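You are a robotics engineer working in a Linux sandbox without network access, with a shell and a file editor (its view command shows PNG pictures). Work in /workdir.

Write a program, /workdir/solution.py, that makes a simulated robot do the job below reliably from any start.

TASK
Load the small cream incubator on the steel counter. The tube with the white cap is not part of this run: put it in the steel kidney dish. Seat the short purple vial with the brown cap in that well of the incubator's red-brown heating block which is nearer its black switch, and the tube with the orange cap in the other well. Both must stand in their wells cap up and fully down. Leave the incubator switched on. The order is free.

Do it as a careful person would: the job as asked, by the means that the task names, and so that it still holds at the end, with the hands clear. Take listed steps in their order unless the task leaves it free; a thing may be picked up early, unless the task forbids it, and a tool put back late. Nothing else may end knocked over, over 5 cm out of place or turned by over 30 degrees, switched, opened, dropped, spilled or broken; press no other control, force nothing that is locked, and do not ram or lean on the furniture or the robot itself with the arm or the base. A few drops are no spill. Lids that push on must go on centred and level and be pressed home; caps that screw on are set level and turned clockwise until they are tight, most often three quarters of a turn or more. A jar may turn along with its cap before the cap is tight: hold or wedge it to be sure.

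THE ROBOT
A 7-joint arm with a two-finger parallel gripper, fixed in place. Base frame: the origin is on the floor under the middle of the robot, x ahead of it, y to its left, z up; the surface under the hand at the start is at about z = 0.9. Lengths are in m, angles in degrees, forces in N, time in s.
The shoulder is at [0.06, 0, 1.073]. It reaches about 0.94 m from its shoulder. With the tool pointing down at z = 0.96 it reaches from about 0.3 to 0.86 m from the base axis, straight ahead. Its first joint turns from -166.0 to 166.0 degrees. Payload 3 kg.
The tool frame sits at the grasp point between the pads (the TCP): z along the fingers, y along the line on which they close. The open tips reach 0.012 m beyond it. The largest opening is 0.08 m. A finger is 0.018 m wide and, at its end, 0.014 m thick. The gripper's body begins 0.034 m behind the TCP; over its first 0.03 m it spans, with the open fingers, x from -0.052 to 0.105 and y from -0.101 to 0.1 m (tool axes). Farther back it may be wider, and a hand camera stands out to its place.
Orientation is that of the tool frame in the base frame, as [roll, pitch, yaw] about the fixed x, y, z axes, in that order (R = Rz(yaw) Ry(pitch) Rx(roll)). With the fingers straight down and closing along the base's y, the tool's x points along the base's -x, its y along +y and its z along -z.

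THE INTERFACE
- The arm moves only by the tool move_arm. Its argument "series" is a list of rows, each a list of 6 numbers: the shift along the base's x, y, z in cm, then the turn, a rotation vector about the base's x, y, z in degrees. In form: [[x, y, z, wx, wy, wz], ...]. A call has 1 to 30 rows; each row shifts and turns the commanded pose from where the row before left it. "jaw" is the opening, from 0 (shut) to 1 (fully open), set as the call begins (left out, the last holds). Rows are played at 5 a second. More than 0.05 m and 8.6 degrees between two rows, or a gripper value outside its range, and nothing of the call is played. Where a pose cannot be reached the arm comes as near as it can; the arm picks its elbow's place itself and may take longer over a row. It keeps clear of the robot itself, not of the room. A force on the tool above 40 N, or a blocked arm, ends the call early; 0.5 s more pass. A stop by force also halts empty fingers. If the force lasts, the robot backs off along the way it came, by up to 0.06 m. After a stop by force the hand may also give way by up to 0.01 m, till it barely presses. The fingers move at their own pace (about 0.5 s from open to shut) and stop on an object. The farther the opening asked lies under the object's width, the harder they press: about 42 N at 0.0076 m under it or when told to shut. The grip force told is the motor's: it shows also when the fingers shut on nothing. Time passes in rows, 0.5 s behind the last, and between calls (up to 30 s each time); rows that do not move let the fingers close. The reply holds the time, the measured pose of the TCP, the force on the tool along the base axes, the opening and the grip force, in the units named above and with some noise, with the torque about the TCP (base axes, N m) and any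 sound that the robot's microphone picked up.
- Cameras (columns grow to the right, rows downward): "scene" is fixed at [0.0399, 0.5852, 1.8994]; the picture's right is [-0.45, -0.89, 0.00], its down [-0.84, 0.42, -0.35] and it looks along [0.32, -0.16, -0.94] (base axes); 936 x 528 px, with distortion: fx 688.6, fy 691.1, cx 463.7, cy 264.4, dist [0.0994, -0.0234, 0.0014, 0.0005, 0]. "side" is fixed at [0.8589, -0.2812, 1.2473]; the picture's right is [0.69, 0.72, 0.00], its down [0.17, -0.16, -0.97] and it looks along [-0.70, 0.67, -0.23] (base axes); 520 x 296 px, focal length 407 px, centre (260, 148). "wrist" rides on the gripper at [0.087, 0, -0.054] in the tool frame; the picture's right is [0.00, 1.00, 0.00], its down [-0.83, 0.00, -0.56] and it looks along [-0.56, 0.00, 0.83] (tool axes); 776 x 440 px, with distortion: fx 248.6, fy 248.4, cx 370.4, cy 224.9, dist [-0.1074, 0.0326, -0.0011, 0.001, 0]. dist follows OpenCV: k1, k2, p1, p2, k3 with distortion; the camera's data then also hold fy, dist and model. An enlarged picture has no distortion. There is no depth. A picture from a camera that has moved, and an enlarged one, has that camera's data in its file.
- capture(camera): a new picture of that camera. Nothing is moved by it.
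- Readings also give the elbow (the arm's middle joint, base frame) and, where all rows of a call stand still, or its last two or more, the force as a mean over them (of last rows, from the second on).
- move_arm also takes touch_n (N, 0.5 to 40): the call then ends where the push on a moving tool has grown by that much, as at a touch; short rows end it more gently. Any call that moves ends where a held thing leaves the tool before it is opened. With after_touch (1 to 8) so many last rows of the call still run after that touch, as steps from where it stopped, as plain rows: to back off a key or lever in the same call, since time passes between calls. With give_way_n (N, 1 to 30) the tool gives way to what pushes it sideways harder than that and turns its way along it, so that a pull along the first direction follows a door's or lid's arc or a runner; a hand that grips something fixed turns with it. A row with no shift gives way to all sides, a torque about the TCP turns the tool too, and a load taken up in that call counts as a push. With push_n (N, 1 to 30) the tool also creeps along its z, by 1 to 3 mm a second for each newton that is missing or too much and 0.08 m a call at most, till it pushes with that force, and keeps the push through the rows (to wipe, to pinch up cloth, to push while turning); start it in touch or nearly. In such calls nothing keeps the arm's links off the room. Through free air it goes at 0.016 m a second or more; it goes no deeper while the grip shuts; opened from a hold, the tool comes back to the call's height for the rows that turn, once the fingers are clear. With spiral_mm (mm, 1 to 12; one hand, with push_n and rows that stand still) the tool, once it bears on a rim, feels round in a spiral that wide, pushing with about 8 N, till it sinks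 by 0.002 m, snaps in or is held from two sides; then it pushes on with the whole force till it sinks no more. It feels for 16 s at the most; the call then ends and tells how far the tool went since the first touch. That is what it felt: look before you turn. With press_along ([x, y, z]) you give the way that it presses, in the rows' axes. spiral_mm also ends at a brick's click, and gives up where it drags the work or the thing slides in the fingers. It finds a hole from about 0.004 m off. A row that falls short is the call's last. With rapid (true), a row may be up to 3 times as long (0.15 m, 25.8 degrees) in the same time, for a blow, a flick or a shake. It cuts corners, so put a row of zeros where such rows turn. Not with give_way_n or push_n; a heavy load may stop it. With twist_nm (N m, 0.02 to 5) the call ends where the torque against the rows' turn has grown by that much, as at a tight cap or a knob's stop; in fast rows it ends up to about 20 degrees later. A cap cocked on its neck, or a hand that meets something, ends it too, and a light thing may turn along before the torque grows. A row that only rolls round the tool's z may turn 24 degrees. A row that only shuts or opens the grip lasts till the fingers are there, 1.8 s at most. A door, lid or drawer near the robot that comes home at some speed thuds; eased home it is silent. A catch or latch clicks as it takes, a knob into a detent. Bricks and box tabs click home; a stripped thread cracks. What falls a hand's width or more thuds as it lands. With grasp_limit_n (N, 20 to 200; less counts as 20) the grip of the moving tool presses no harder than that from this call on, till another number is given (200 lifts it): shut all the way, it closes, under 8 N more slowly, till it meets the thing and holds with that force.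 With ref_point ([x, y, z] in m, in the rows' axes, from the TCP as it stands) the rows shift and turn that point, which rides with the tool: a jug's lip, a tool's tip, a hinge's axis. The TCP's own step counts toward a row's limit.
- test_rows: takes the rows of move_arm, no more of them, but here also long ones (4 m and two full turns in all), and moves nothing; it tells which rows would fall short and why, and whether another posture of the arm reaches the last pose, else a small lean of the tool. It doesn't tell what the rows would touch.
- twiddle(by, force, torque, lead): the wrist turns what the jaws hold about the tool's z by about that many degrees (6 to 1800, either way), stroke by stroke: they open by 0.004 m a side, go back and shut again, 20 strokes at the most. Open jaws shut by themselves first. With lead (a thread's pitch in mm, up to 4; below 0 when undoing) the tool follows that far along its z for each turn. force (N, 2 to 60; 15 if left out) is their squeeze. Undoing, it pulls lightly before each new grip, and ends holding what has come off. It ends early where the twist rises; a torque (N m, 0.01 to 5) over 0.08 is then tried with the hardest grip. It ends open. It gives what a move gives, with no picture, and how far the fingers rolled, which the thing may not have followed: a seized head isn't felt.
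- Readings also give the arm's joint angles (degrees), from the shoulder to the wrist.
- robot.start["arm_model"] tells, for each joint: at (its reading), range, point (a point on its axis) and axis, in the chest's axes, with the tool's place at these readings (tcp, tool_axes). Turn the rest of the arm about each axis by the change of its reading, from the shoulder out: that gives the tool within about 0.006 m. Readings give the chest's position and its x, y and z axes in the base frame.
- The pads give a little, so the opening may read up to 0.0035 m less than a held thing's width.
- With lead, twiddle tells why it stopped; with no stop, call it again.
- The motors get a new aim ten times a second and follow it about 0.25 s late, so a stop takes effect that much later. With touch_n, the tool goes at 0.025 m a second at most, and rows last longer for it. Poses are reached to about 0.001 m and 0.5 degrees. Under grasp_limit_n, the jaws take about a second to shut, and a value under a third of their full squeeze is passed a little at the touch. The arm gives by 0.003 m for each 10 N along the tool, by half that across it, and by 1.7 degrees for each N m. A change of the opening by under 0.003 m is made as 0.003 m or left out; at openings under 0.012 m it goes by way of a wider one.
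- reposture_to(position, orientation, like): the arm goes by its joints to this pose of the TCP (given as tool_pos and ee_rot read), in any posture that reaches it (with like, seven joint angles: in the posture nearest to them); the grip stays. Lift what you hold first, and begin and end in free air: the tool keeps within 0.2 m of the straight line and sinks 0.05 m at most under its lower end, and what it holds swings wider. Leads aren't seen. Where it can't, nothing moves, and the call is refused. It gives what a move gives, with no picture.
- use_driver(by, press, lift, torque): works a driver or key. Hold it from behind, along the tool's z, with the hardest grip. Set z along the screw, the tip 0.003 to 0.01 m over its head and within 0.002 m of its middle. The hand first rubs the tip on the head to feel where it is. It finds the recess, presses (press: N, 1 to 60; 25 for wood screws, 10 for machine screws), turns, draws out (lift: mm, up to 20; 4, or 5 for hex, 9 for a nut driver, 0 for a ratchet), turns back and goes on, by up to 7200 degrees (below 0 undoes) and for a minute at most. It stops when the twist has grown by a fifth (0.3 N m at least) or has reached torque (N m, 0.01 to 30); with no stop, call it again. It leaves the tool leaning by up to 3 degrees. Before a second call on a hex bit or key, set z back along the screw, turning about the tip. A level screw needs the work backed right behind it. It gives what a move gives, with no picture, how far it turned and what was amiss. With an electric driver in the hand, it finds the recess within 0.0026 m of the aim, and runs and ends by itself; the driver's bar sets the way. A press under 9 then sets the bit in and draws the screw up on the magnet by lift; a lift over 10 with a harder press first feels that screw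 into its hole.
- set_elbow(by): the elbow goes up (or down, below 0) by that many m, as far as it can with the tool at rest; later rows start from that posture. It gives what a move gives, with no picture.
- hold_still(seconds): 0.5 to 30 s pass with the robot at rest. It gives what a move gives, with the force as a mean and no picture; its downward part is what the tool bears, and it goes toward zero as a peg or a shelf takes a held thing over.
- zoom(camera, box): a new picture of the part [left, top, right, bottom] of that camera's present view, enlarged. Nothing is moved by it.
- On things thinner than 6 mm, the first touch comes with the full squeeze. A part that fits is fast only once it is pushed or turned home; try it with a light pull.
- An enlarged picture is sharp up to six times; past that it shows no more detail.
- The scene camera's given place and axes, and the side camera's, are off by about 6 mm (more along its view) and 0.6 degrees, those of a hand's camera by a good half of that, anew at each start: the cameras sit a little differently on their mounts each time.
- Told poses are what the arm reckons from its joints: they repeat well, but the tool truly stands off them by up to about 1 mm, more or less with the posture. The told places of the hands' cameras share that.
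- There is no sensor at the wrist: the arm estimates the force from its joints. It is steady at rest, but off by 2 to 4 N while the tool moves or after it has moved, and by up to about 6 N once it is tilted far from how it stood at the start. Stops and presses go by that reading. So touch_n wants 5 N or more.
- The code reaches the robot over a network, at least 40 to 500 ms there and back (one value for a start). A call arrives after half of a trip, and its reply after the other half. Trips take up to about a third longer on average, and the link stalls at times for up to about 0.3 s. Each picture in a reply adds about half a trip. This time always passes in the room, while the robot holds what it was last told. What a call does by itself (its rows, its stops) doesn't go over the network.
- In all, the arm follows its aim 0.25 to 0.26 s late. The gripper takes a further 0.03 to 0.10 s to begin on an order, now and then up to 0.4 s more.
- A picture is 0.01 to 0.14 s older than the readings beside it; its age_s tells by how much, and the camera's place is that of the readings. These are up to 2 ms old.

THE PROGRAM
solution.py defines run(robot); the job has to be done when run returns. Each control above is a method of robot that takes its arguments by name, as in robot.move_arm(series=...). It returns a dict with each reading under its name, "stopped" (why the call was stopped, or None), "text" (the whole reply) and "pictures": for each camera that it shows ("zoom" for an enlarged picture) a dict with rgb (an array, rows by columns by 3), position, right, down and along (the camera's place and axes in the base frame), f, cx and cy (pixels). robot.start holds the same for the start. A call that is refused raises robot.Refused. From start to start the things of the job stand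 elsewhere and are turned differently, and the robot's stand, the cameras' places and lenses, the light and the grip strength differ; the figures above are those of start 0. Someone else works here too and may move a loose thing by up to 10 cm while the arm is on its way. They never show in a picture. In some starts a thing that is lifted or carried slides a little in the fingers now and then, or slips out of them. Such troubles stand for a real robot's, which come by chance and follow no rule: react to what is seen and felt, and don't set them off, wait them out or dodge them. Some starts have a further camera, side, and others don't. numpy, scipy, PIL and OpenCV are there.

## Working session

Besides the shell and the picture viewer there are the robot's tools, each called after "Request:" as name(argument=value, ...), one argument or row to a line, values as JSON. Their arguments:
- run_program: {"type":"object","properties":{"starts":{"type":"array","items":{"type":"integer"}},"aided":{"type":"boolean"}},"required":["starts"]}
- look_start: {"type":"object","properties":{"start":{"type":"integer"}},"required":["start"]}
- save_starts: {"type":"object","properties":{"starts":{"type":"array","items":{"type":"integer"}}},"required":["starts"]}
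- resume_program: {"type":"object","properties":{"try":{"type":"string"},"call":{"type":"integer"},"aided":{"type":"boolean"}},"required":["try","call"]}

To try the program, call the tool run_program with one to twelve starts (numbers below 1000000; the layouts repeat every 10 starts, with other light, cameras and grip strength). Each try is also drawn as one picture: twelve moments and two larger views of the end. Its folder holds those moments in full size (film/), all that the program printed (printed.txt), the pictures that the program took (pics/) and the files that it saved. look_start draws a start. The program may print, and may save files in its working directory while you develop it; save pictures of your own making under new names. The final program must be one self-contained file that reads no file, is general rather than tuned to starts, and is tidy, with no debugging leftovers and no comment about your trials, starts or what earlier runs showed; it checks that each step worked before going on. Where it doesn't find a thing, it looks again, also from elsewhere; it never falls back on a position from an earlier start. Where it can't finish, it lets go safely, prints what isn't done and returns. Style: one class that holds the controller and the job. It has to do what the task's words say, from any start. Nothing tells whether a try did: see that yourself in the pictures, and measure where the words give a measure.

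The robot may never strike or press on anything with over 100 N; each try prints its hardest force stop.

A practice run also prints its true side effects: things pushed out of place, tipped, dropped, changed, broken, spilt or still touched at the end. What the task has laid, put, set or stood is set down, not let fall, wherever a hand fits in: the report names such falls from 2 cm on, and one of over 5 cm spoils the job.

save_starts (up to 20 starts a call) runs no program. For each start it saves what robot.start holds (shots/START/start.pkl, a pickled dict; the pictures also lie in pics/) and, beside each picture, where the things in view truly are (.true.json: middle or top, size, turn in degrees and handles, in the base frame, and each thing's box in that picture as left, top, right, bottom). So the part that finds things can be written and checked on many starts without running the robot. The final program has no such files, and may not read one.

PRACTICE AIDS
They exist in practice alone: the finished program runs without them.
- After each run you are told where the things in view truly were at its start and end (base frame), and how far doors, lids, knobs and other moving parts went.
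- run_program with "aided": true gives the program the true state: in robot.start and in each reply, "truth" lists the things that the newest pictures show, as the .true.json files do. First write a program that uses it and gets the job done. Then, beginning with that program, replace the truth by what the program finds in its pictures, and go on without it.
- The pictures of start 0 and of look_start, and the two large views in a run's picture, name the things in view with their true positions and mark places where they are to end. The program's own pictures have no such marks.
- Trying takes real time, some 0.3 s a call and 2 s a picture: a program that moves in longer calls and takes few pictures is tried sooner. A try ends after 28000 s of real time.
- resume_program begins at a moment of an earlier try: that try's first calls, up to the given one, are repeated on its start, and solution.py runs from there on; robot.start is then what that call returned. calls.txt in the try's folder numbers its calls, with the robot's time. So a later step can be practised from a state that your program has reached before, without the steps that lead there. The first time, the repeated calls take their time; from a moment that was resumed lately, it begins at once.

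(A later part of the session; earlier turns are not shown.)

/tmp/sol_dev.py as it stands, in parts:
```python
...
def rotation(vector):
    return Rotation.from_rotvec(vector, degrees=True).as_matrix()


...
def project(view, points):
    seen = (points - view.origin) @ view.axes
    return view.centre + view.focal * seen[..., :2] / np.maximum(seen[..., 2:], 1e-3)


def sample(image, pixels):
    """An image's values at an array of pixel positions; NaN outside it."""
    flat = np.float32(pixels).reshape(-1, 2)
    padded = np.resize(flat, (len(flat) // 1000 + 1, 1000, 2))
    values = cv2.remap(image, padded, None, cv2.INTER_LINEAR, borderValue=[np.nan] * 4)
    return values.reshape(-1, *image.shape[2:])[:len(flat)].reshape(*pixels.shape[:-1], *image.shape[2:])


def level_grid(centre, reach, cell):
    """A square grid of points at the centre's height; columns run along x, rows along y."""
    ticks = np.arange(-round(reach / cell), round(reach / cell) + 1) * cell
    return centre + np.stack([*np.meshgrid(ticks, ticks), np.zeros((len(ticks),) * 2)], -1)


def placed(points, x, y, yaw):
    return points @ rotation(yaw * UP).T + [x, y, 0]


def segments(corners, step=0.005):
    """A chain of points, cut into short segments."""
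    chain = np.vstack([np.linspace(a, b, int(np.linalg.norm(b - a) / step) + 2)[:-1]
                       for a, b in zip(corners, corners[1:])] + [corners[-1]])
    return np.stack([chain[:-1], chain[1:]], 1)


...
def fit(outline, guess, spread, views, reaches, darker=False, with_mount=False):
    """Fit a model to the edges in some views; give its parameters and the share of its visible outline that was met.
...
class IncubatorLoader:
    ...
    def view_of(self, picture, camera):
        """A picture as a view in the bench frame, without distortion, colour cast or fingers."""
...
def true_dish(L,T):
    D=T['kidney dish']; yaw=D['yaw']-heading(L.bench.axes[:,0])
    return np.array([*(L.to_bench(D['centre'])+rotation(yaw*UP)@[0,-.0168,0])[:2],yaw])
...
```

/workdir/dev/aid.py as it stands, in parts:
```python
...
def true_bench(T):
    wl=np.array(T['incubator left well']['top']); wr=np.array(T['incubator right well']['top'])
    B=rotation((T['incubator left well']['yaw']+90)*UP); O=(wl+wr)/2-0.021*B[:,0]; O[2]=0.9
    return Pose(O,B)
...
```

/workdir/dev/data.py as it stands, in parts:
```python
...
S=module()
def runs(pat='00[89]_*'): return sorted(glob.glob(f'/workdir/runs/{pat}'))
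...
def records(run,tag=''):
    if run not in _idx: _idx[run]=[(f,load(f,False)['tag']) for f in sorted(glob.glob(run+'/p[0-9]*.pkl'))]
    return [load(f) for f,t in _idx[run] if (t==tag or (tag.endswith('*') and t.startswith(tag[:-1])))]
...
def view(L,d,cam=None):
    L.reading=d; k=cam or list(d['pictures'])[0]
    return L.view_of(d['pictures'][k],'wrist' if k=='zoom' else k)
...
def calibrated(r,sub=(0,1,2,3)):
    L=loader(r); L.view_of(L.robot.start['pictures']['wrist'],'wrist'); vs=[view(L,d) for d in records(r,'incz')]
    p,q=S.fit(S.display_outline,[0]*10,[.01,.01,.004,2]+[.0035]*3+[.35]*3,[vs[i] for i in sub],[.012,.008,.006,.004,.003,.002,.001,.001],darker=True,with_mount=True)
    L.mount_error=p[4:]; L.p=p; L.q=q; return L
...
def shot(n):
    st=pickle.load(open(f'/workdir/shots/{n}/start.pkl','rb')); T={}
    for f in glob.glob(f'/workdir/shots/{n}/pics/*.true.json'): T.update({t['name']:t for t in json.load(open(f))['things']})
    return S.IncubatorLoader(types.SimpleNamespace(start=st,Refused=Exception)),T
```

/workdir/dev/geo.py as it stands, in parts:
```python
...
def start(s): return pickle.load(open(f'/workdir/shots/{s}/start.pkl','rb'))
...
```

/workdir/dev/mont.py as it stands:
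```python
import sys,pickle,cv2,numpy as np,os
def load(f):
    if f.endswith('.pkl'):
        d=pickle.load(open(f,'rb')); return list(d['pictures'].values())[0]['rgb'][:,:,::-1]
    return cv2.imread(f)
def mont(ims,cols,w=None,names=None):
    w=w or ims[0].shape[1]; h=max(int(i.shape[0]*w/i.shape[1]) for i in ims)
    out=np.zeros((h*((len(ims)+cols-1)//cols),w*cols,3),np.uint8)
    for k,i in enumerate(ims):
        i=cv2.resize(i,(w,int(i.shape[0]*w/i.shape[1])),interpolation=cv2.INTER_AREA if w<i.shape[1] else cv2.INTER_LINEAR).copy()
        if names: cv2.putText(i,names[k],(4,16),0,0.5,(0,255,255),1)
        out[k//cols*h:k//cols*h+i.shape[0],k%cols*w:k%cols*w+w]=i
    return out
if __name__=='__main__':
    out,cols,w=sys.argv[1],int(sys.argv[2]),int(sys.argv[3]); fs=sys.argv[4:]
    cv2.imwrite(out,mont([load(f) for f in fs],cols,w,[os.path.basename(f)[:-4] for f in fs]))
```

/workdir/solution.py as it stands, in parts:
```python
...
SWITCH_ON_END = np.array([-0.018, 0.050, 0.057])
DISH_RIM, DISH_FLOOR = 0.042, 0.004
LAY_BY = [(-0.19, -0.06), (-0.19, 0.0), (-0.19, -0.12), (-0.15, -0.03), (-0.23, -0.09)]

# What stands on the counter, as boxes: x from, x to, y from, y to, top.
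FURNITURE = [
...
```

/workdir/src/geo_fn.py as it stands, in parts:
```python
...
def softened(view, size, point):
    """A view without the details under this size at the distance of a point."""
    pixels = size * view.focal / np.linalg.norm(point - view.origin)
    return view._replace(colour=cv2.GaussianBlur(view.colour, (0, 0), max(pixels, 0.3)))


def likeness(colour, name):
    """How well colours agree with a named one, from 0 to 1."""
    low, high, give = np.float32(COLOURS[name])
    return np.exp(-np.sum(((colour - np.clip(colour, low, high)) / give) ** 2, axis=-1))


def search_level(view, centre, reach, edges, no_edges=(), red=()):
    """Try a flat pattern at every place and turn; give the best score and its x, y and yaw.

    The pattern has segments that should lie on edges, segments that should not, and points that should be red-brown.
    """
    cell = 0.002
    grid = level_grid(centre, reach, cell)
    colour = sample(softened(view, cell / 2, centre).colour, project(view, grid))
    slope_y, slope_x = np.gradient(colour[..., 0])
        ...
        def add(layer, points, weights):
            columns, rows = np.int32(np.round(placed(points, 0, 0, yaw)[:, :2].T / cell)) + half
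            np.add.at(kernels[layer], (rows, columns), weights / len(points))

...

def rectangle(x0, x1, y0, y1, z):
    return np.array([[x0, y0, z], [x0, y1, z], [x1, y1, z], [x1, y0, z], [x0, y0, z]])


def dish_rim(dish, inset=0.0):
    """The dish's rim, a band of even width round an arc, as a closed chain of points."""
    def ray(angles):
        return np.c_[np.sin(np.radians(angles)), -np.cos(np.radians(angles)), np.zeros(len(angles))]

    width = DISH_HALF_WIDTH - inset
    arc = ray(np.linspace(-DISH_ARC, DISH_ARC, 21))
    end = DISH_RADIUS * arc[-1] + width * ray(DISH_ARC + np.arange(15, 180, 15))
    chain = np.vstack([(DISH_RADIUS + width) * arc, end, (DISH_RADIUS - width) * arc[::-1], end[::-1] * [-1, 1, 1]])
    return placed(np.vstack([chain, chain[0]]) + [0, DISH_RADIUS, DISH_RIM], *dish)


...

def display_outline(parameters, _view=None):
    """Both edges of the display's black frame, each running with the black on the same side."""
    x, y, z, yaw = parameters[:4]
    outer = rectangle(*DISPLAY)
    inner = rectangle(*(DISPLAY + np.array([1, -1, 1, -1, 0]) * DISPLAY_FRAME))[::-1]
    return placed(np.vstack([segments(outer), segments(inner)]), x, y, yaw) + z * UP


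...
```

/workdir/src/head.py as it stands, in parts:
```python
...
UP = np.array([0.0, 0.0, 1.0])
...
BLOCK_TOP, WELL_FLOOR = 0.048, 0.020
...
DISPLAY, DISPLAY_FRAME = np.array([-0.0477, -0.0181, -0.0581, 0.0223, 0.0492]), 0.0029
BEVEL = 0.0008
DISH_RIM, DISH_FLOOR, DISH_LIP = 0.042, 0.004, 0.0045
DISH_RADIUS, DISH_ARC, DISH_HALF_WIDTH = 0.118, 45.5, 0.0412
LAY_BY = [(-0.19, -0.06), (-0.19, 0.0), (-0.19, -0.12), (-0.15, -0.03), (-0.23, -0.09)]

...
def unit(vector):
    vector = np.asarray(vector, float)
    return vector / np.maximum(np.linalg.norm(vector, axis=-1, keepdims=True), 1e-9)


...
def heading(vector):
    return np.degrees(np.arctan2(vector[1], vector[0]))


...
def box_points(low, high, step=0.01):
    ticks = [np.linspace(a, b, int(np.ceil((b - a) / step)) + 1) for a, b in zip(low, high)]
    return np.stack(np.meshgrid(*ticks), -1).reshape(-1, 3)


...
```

View /workdir/v/a.png

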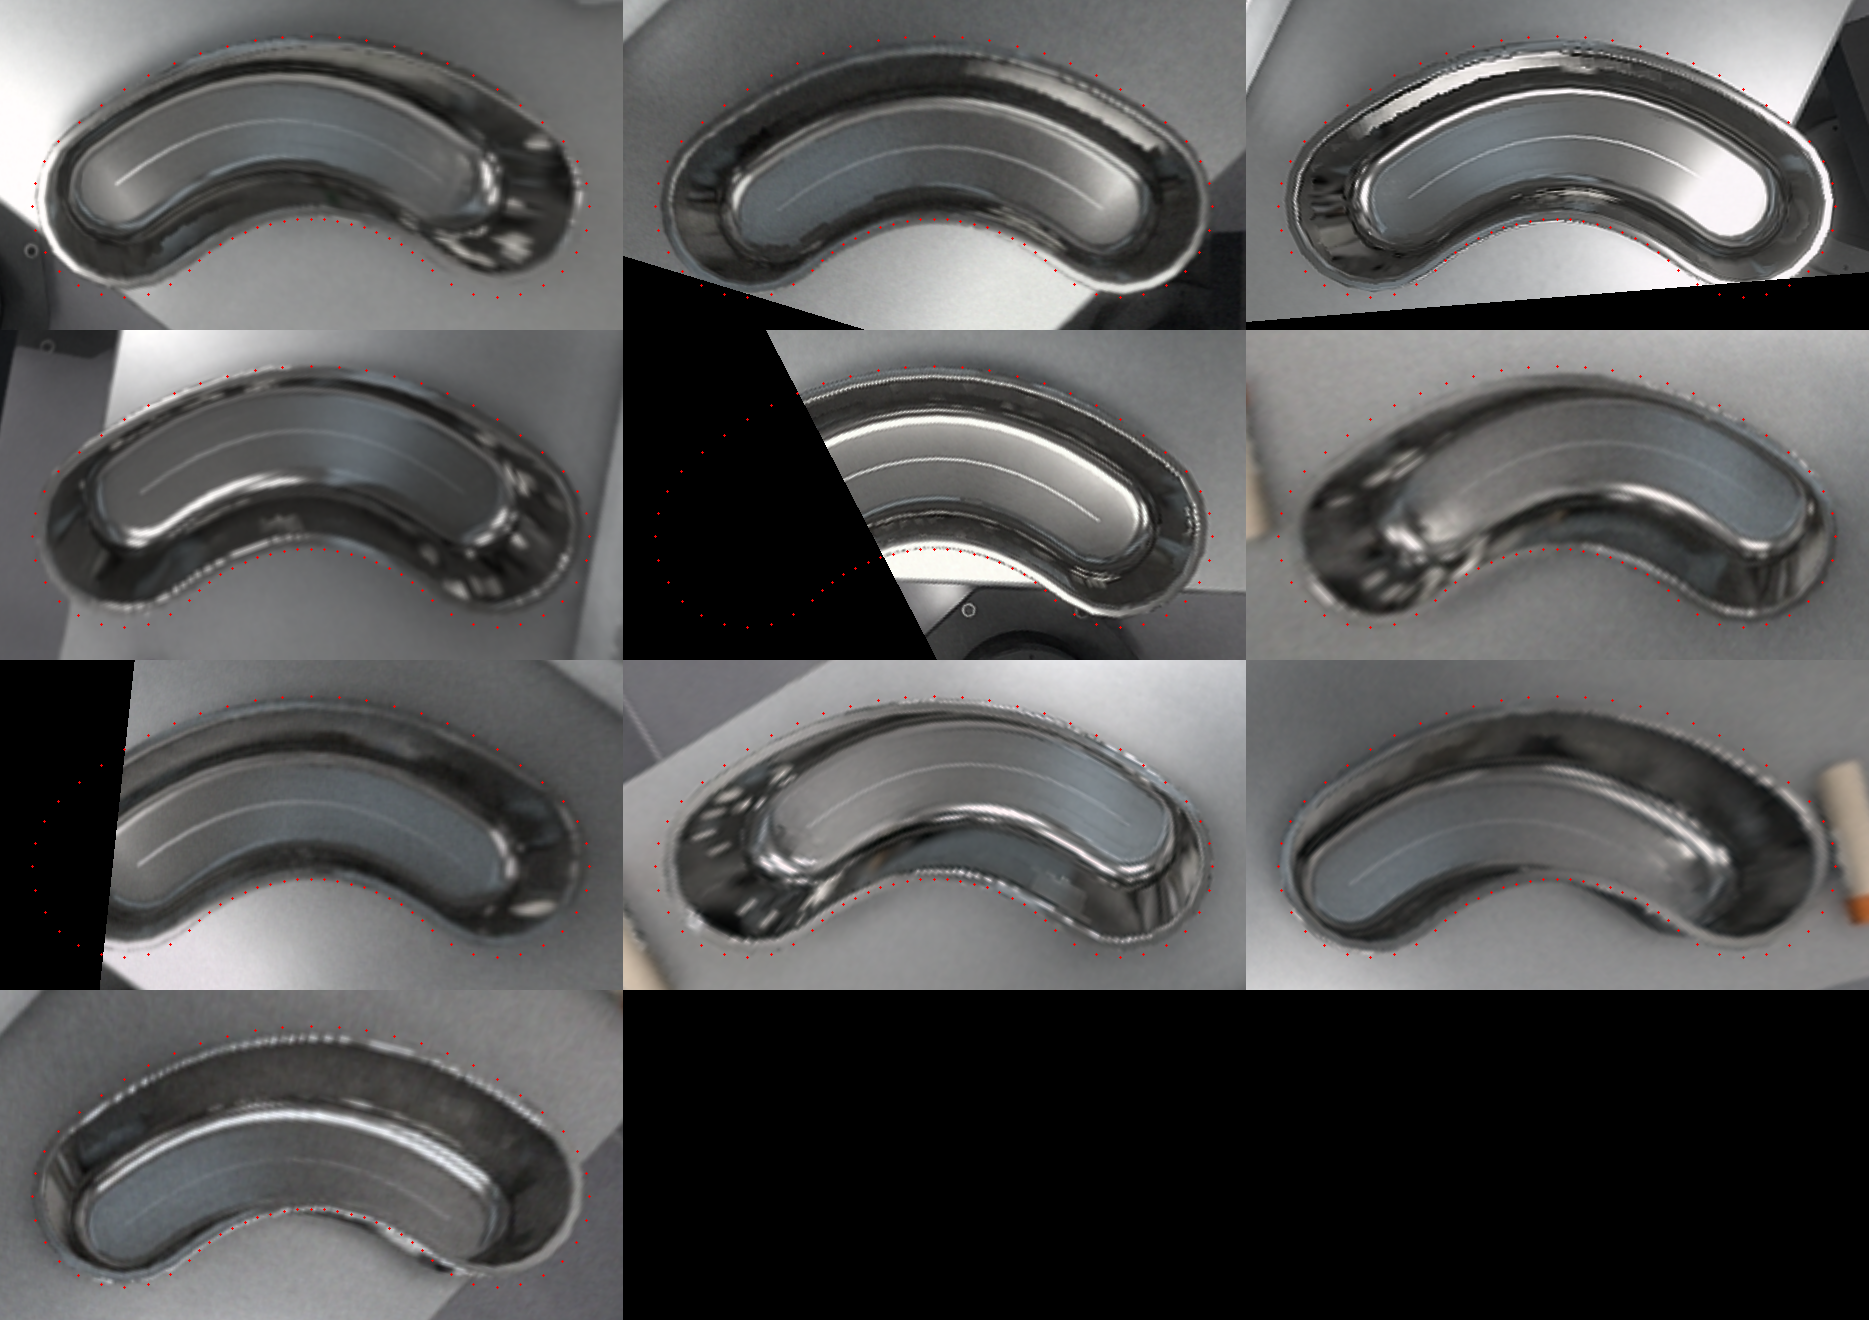

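```bash
cd /workdir && cat > dev/m4.py <<'E'
from data import *
def stadium(R,A,w,z,dish):
    ray=lambda a:np.c_[np.sin(np.radians(a)),-np.cos(np.radians(a)),np.zeros(len(a))]
    arc=ray(np.linspace(-A,A,21)); end=R*arc[-1]+w*ray(A+np.arange(15,180,15))
    c=np.vstack([(R+w)*arc,end,(R-w)*arc[::-1],end[::-1]*[-1,1,1]])
    return S.placed(np.vstack([c,c[0]])+[0,R,z],*dish)
def out(p,v=None): return np.vstack([S.segments(stadium(p[3],p[4],p[5]-i,.042,p[:3]),1) for i in (0,p[6])])
acc=[];acc2=[];P=[]
for r in runs():
    L=calibrated(r)
    for tag,i in (('surveyz',1),('findz counterweight tube',-1)):
        d=records(r,tag)[i]; v=view(L,d); D=S.true_dish(L,d['truth'])
        if r[-2:]=='23' and i<0: continue
        g=[*D,.118,45,.039,.0035]
        p,met=S.fit(out,g,[.003,.003,1,.003,1,.002,.0005],[v],[.004,.003,.002,.002,.0015])
        e=S.rotation(-D[2]*S.UP)[:2,:2]@(p[:2]-D[:2])*1000
        print(r[-2:],tag[:6],e.round(1),round(p[2]-D[2],1),(p[3:]*[1e3,1,1e3,1e3]).round(1),round(met,2)); P.append(p[3:])
        for z,ac in ((.042,acc),(.002,acc2)):
            g=S.placed(S.level_grid(np.array([0,0.015,z]),0.14,0.0002),*p[:3])[350:1080]
            a=S.sample(v.colour,S.project(v,g))[...,0]; a=a-np.nanmedian(a); ac.append(a)
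P=np.median(P,0); print(P*[1e3,1,1e3,1e3])
ims=[]
for ac in (acc,acc2):
    m=np.nanmedian(ac,0); m=cv2.cvtColor(np.uint8(np.clip(np.nan_to_num(m)*200+128,0,255)),8)
    for p in (stadium(*P[:3],0,[0,0,0]) if ac is acc else np.vstack([stadium(P[0],36,w,0,[0,0,0]) for w in (0,.021)])): cv2.circle(m,(int(p[0]/.0002+700),int((p[1]-.015)/.0002+350)),2,(0,0,255),-1)
    ims.append(m)
cv2.imwrite('v/a.png',np.vstack(ims))
E
python dev/m4.py 2>&1 | grep -v -i warn
```

```text
t9 survey [-0.8  0.2] -1.3 [122.6  42.5  38.4   3.5] 0.58
t9 findz  [-0.1  0.9] -0.7 [118.9  43.9  36.2   0.9] 0.6
20 survey [0.8 1.6] 0.0 [120.3  44.   37.2   2.1] 0.68
20 findz  [1.8 1.6] 0.7 [116.4  44.9  37.1   1.5] 0.59
21 survey [1.2 2. ] -0.1 [122.7  42.5  39.7   3.9] 0.7
21 findz  [-0.2  1.3] 0.3 [120.   42.3  40.    4.8] 0.8
22 survey [ 0.4 -0.7] 0.9 [120.   43.4  37.5   2.6] 0.64
22 findz  [1.5 0.7] 0.7 [118.1  44.   40.    4.8] 0.79
23 survey [-0.2  0.7] 0.0 [119.3  45.   36.6   0.4] 0.83
24 survey [3.3 1.9] 0.0 [119.5  43.5  36.4   1.9] 0.7
24 findz  [-1.8  0. ] -1.3 [121.7  43.3  38.8   1.1] 0.63
25 survey [ 0.8 -0.1] -0.6 [117.5  43.6  36.3   0.9] 0.85
25 findz  [-0.6  0.4] -0.9 [119.1  45.   36.4   1.3] 0.67
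26 survey [2.5 1.2] 0.2 [122.   42.6  35.9   0.6] 0.83
26 findz  [-1.2 -1.2] -0.6 [119.2  43.8  38.4   2.9] 0.54
27 survey [-2.3  2.3] -0.1 [120.1  42.6  39.7   4.2] 0.68
27 findz  [1.3 1.5] -0.1 [118.4  45.2  36.4   1.4] 0.56
28 survey [-0.8  2.4] 0.9 [122.6  42.1  37.    0.8] 0.74
28 findz  [2.1 1.9] -0.1 [118.1  45.3  36.9   1.6] 0.65
[119.48  43.59  37.11   1.58]
```

View /workdir/v/a.png

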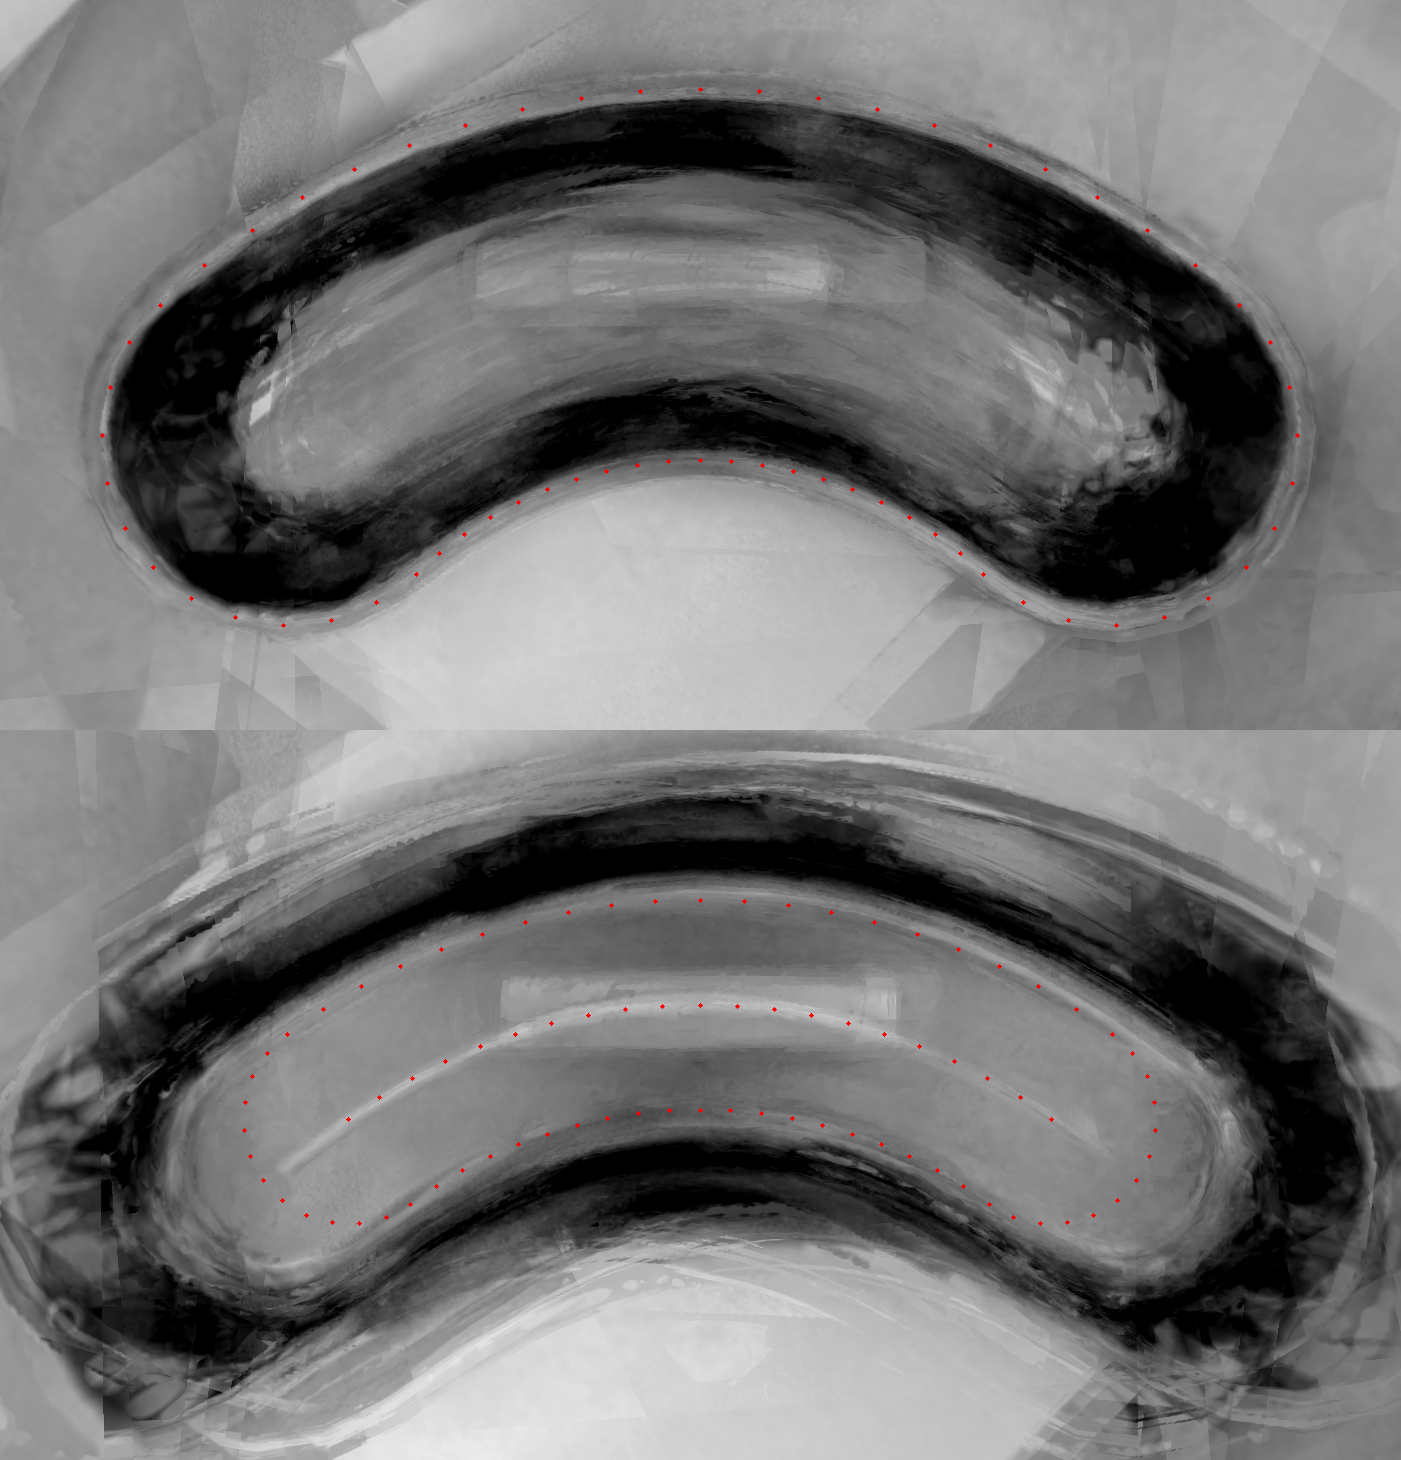

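```bash
cd /workdir && python - <<'E'
p='src/geo_fn.py'; s=open(p).read()
a=s.index('def search_level'); b=s.index('def rectangle')
s=s[:a]+'''def search_level(view, centre, reach, outline, red=np.zeros((0, 3))):
    """Try a level pattern at every place and turn; give the best score and its x, y and yaw.

    The picture should be darker on the right of each segment of the outline, and red-brown at the red points.
    """
    cell = 0.002
    grid = level_grid(centre, reach, cell)
    colour = sample(softened(view, cell, centre).colour, project(view, grid))
    slope = np.nan_to_num(np.stack(np.gradient(colour[..., 0])[::-1], -1))
    slope /= np.sqrt(np.sum(slope ** 2, -1, keepdims=True) + 0.04 ** 2)
    layers = np.float32(np.dstack([slope, np.nan_to_num(likeness(colour, "red-brown"))]))
    points = np.vstack([outline.mean(1), red])
    weights = np.vstack([unit(np.cross(UP, outline[:, 1] - outline[:, 0])) / len(outline), np.tile(UP, (len(red), 1)) / max(len(red), 1)])
    half = int(np.linalg.norm(points[:, :2], axis=1).max() / cell) + 1
    best = -np.inf, None
    for yaw in range(0, 360, 4):
        kernels = np.zeros((2 * half + 1, 2 * half + 1, 3), np.float32)
        columns, rows = np.int32(np.round(placed(points, 0, 0, yaw)[:, :2].T / cell)) + half
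        np.add.at(kernels, (rows, columns), placed(weights, 0, 0, yaw))
        score = sum(cv2.filter2D(layers[..., i], -1, kernels[..., i], borderType=cv2.BORDER_CONSTANT) for i in range(3))
        if score.max() > best[0]:
            best = score.max(), np.array([*grid.reshape(-1, 3)[score.argmax(), :2], yaw])
    return best


'''+s[b:]
a=s.index('def dish_rim'); b=s.index('def display_outline')
s=s[:a]+'''def dish_rim(dish, half_width=DISH_OUTER, height=DISH_RIM):
    """A contour of the dish, which is a band of even width round an arc, as a clockwise chain of points."""
    def ray(angles):
        return np.c_[-np.sin(np.radians(angles)), -np.cos(np.radians(angles)), np.zeros(len(angles))]

    arc = ray(np.linspace(-DISH_ARC, DISH_ARC, 21))
    end = DISH_RADIUS * arc[-1] + half_width * ray(DISH_ARC + np.arange(12, 180, 12))
    chain = np.vstack([(DISH_RADIUS + half_width) * arc, end, (DISH_RADIUS - half_width) * arc[::-1], end[::-1] * [-1, 1, 1]])
    return placed(np.vstack([chain, chain[0]]) + [0, DISH_RADIUS, height], *dish)


def dish_outline(dish, _view=None):
    """The edge between the dish's bright rim and its dark inner wall."""
    return segments(dish_rim(dish, DISH_INNER), 1)


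def incubator_pattern():
    """The darker patches on the incubator's top, and points on its heating block."""
    patches = [DISPLAY, (-0.049, -0.013, 0.039, 0.063, BLOCK_TOP), (0.009, 0.070, -0.069, 0.069, BLOCK_TOP)]
    return np.vstack([segments(rectangle(*patch)) for patch in patches]), box_points((0.036, -0.064, 0), (0.064, 0.064, 0))


'''+s[b:]
open(p,'w').write(s)
p='src/head.py'; s=open(p).read()
s=s.replace('''DISH_RIM, DISH_FLOOR, DISH_LIP = 0.042, 0.004, 0.0045
DISH_RADIUS, DISH_ARC, DISH_HALF_WIDTH = 0.118, 45.5, 0.0412
''','''DISH_RIM, DISH_FLOOR = 0.042, 0.004
DISH_RADIUS, DISH_ARC = 0.1195, 43.7  # of its middle line
DISH_OUTER, DISH_INNER, DISH_BED = 0.040, 0.0355, 0.024  # half widths of its rim and of its floor
''')
open(p,'w').write(s)
E
sed -i 's/-.0168/-.0158/' dev/aid.py
cat > dev/t1.py <<'E'
from data import *
import time
for n in range(0,20,2):
    L,T=shot(n); B=S.true_bench(T); out=[]
    for cam in ('scene','wrist'):
        t=time.time(); v=L.view_of(L.robot.start['pictures'][cam],cam)
        sc,p=S.search_level(v,np.array([0.4,0.4,.048]),0.5,*S.incubator_pattern())
        e=np.linalg.norm(p[:2]-B.position[:2])*1000; dy=(p[2]-S.heading(B.axes[:,0])+180)%360-180
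        out.append(f'{cam} {sc:.2f} e{e:4.0f} y{dy:4.0f}')
        if cam=='scene':
            D=S.true_dish(L,T); sc,p=S.search_level(v,np.array([0.4,0.2,.042]),0.4,S.dish_outline(np.zeros(3))); out.append(f'dish {sc:.2f} {np.round((p-D)*[1e3,1e3,1])}')
    print(n,' | '.join(out),f'{time.time()-t:.1f}s')
E
cat > dev/t2.py <<'E'
from data import *
import time
Z=np.zeros(3)
for r in runs():
    L=calibrated(r); out=[]
    for tag,i in (('surveyz',1),('findz counterweight tube',-1),('dish',1),('surveyz',0),('inc',0)):
        try: d=records(r,tag)[i]
        except IndexError: continue
        v=view(L,d); D=S.true_dish(L,d['truth']); t=time.time()
        sc,p=S.search_level(v,np.array([-.2,-.2,.042]),0.36,S.dish_outline(Z))
        q,met=S.fit(S.dish_outline,p,[.006,.006,4],[v],[.008,.005,.003,.002,.002],darker=True)
        def err(p): e=S.rotation(-D[2]*S.UP)[:2,:2]@(p[:2]-D[:2])*1000; return ' '.join(f'{x:4.1f}' for x in [*e,(p[2]-D[2]+180)%360-180]) if np.abs(e).max()<30 else 'X'
        out.append(f'{sc:.2f}/{met:.2f} {err(q)}')
    print(r[-2:],' | '.join(out))
E
python dev/t1.py > /tmp/o1 & python dev/t2.py; wait; cat /tmp/o1
```

```text
t9 0.86/0.62 -0.7 -1.9 -1.1 | 0.54/0.79  0.9 -0.0 -0.3 | 0.33/0.26 X | 0.45/0.32 X | 0.41/0.27 X
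20 0.71/0.66  0.7  0.7 -0.9 | 0.57/0.70 -2.3  1.2 -2.6 | 0.38/0.29  2.3 15.3 10.6 | 0.43/0.27 X | 0.43/0.23 X
21 0.71/0.48  0.5  4.0 -2.8 | 0.59/0.78 -2.5  0.4 -0.9 | 0.36/0.50 -6.0  5.8 -3.8 | 0.43/0.31 X | 0.41/0.18 X
22 0.86/0.66 -0.7 -2.0  0.8 | 0.46/0.73  1.8 -0.3  0.8 | 0.36/0.22 27.3 11.6 21.3 | 0.43/0.28 X | 0.41/0.18 X
23 0.60/0.64 -1.1 -0.8 -0.4 | 0.22/0.09 X | 0.44/0.27 X | 0.40/0.24 X
24 0.83/0.74  4.7  1.9  0.4 | 0.46/0.92 -2.9  1.5 -2.2 | 0.41/0.26 X | 0.45/0.29 X | 0.42/0.19 X
25 0.72/0.75 -0.8 -1.0 -1.1 | 0.46/0.79  1.8 -0.3  0.6 | 0.33/0.25 -12.2 -13.0 129.1 | 0.47/0.28 X | 0.42/0.22 X
26 0.88/0.73  1.2 -0.2 -0.5 | 0.52/0.65 -4.4 -0.2 -2.9 | 0.46/0.22 X | 0.45/0.26 X | 0.40/0.15 X
27 0.86/0.73 -1.5  0.5  0.5 | 0.51/0.70 -3.7  0.9 -2.3 | 0.43/0.28 X | 0.45/0.30 X | 0.41/0.21 X
28 0.80/0.60 -0.9  0.4  0.3 | 0.59/0.65 -2.9  1.3 -2.7 | 0.45/0.27 X | 0.44/0.31 X | 0.42/0.20 X
0 scene 1.69 e  11 y  -1 | dish 0.83 [ 4. -7.  2.] | wrist 1.05 e  21 y  -1 4.1s
2 scene 1.73 e  11 y   0 | dish 0.88 [  8.  -8. 359.] | wrist 1.87 e   7 y   0 4.0s
4 scene 1.69 e   4 y   0 | dish 0.91 [  1.  -1. 361.] | wrist 1.71 e   2 y   0 4.0s
6 scene 1.87 e   6 y   0 | dish 0.78 [ -4.   9. 355.] | wrist 1.61 e   8 y   0 4.0s
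8 scene 1.84 e   7 y   0 | dish 0.91 [5. 3. 1.] | wrist 1.71 e   6 y   0 4.0s
10 scene 1.68 e   3 y  -1 | dish 0.98 [ 4. -1. -2.] | wrist 1.86 e   4 y  -1 4.0s
12 scene 1.60 e  15 y   0 | dish 0.70 [ 24.   2. 363.] | wrist 1.28 e   9 y   0 4.0s
14 scene 1.58 e   6 y   0 | dish 0.72 [ -5.  23. 345.] | wrist 1.71 e   4 y   0 3.3s
16 scene 1.72 e   6 y   0 | dish 0.72 [-148.  161.  191.] | wrist 1.47 e   8 y   0 3.9s
18 scene 1.63 e   4 y   0 | dish 0.72 [-223.  199.   17.] | wrist 1.66 e   6 y   0 4.1s
```

```bash
cd /workdir && cat > dev/t2.py <<'E'
from data import *
import time
Z=np.zeros(3)
def two(p,v=None): return np.vstack([S.segments(S.dish_rim(p,S.DISH_INNER),1),S.segments(S.dish_rim(p,W,.004)[::-1],1)])
rng=np.random.default_rng(0)
data=[]
for r in runs():
    L=calibrated(r)
    for tag,i in (('surveyz',1),('findz counterweight tube',-1),('dish',1)):
        try: d=records(r,tag)[i]
        except IndexError: continue
        if r[-2:]=='23' and i<0: continue
        data.append((tag,view(L,d),S.true_dish(L,d['truth'])))
for name,f,W in (('rim',S.dish_outline,0),('two24',two,.024),('two255',two,.0255),('two27',two,.027)):
    res={}
    for tag,v,D in data:
        q,met=S.fit(f,D+rng.normal(size=3)*[.002,.002,1],[.006,.006,3],[v],[.006,.004,.003,.002,.002],darker=True)
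        e=S.rotation(-D[2]*S.UP)[:2,:2]@(q[:2]-D[:2])*1000; res.setdefault(tag,[]).append([*e,q[2]-D[2],met])
    for tag,a in res.items(): a=np.array(a); print(name,tag[:6],'mean',a.mean(0),'sd',a.std(0),'max',np.abs(a).max(0)[:3],'minmet',a[:,3].min().round(2))
E
python dev/t2.py
```

```text
rim survey mean [ 0.43 -0.13  0.04  0.7 ] sd [2.21 1.22 0.74 0.08] max [6.28 2.07 1.14] minmet 0.56
rim findz  mean [ 0.28  0.45 -0.49  0.75] sd [2.75 0.71 1.6  0.07] max [5.51 1.43 2.62] minmet 0.68
rim dish mean [-0.73 -0.43 -0.69  0.55] sd [2.25 1.36 1.13 0.08] max [5.68 3.32 2.8 ] minmet 0.41
two24 survey mean [-0.04 -0.15 -0.32  0.61] sd [1.59 1.27 0.66 0.05] max [2.83 2.12 1.36] minmet 0.54
two24 findz  mean [ 0.58  0.56 -0.23  0.5 ] sd [3.65 1.15 1.86 0.05] max [6.18 2.43 3.29] minmet 0.41
two24 dish mean [ 0.31 -0.55 -0.56  0.43] sd [3.46 0.96 1.06 0.05] max [4.83 1.77 1.89] minmet 0.34
two255 survey mean [ 0.07  0.01 -0.37  0.55] sd [1.37 1.17 0.61 0.05] max [2.32 2.05 1.61] minmet 0.5
two255 findz  mean [-0.95  0.51 -1.37  0.56] sd [2.89 1.09 1.43 0.1 ] max [5.17 2.27 3.41] minmet 0.4
two255 dish mean [ 0.6  -0.34 -0.27  0.49] sd [2.09 0.8  1.07 0.09] max [5.   1.98 2.77] minmet 0.3
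two27 survey mean [-0.03 -0.58 -0.41  0.53] sd [0.96 1.13 0.44 0.08] max [1.78 2.44 0.87] minmet 0.42
two27 findz  mean [-0.28  0.51 -1.02  0.57] sd [2.73 0.85 1.4  0.06] max [4.28 1.75 3.01] minmet 0.49
two27 dish mean [-0.33 -0.47 -0.83  0.51] sd [1.4  1.19 0.94 0.04] max [2.7  3.63 2.19] minmet 0.43
```

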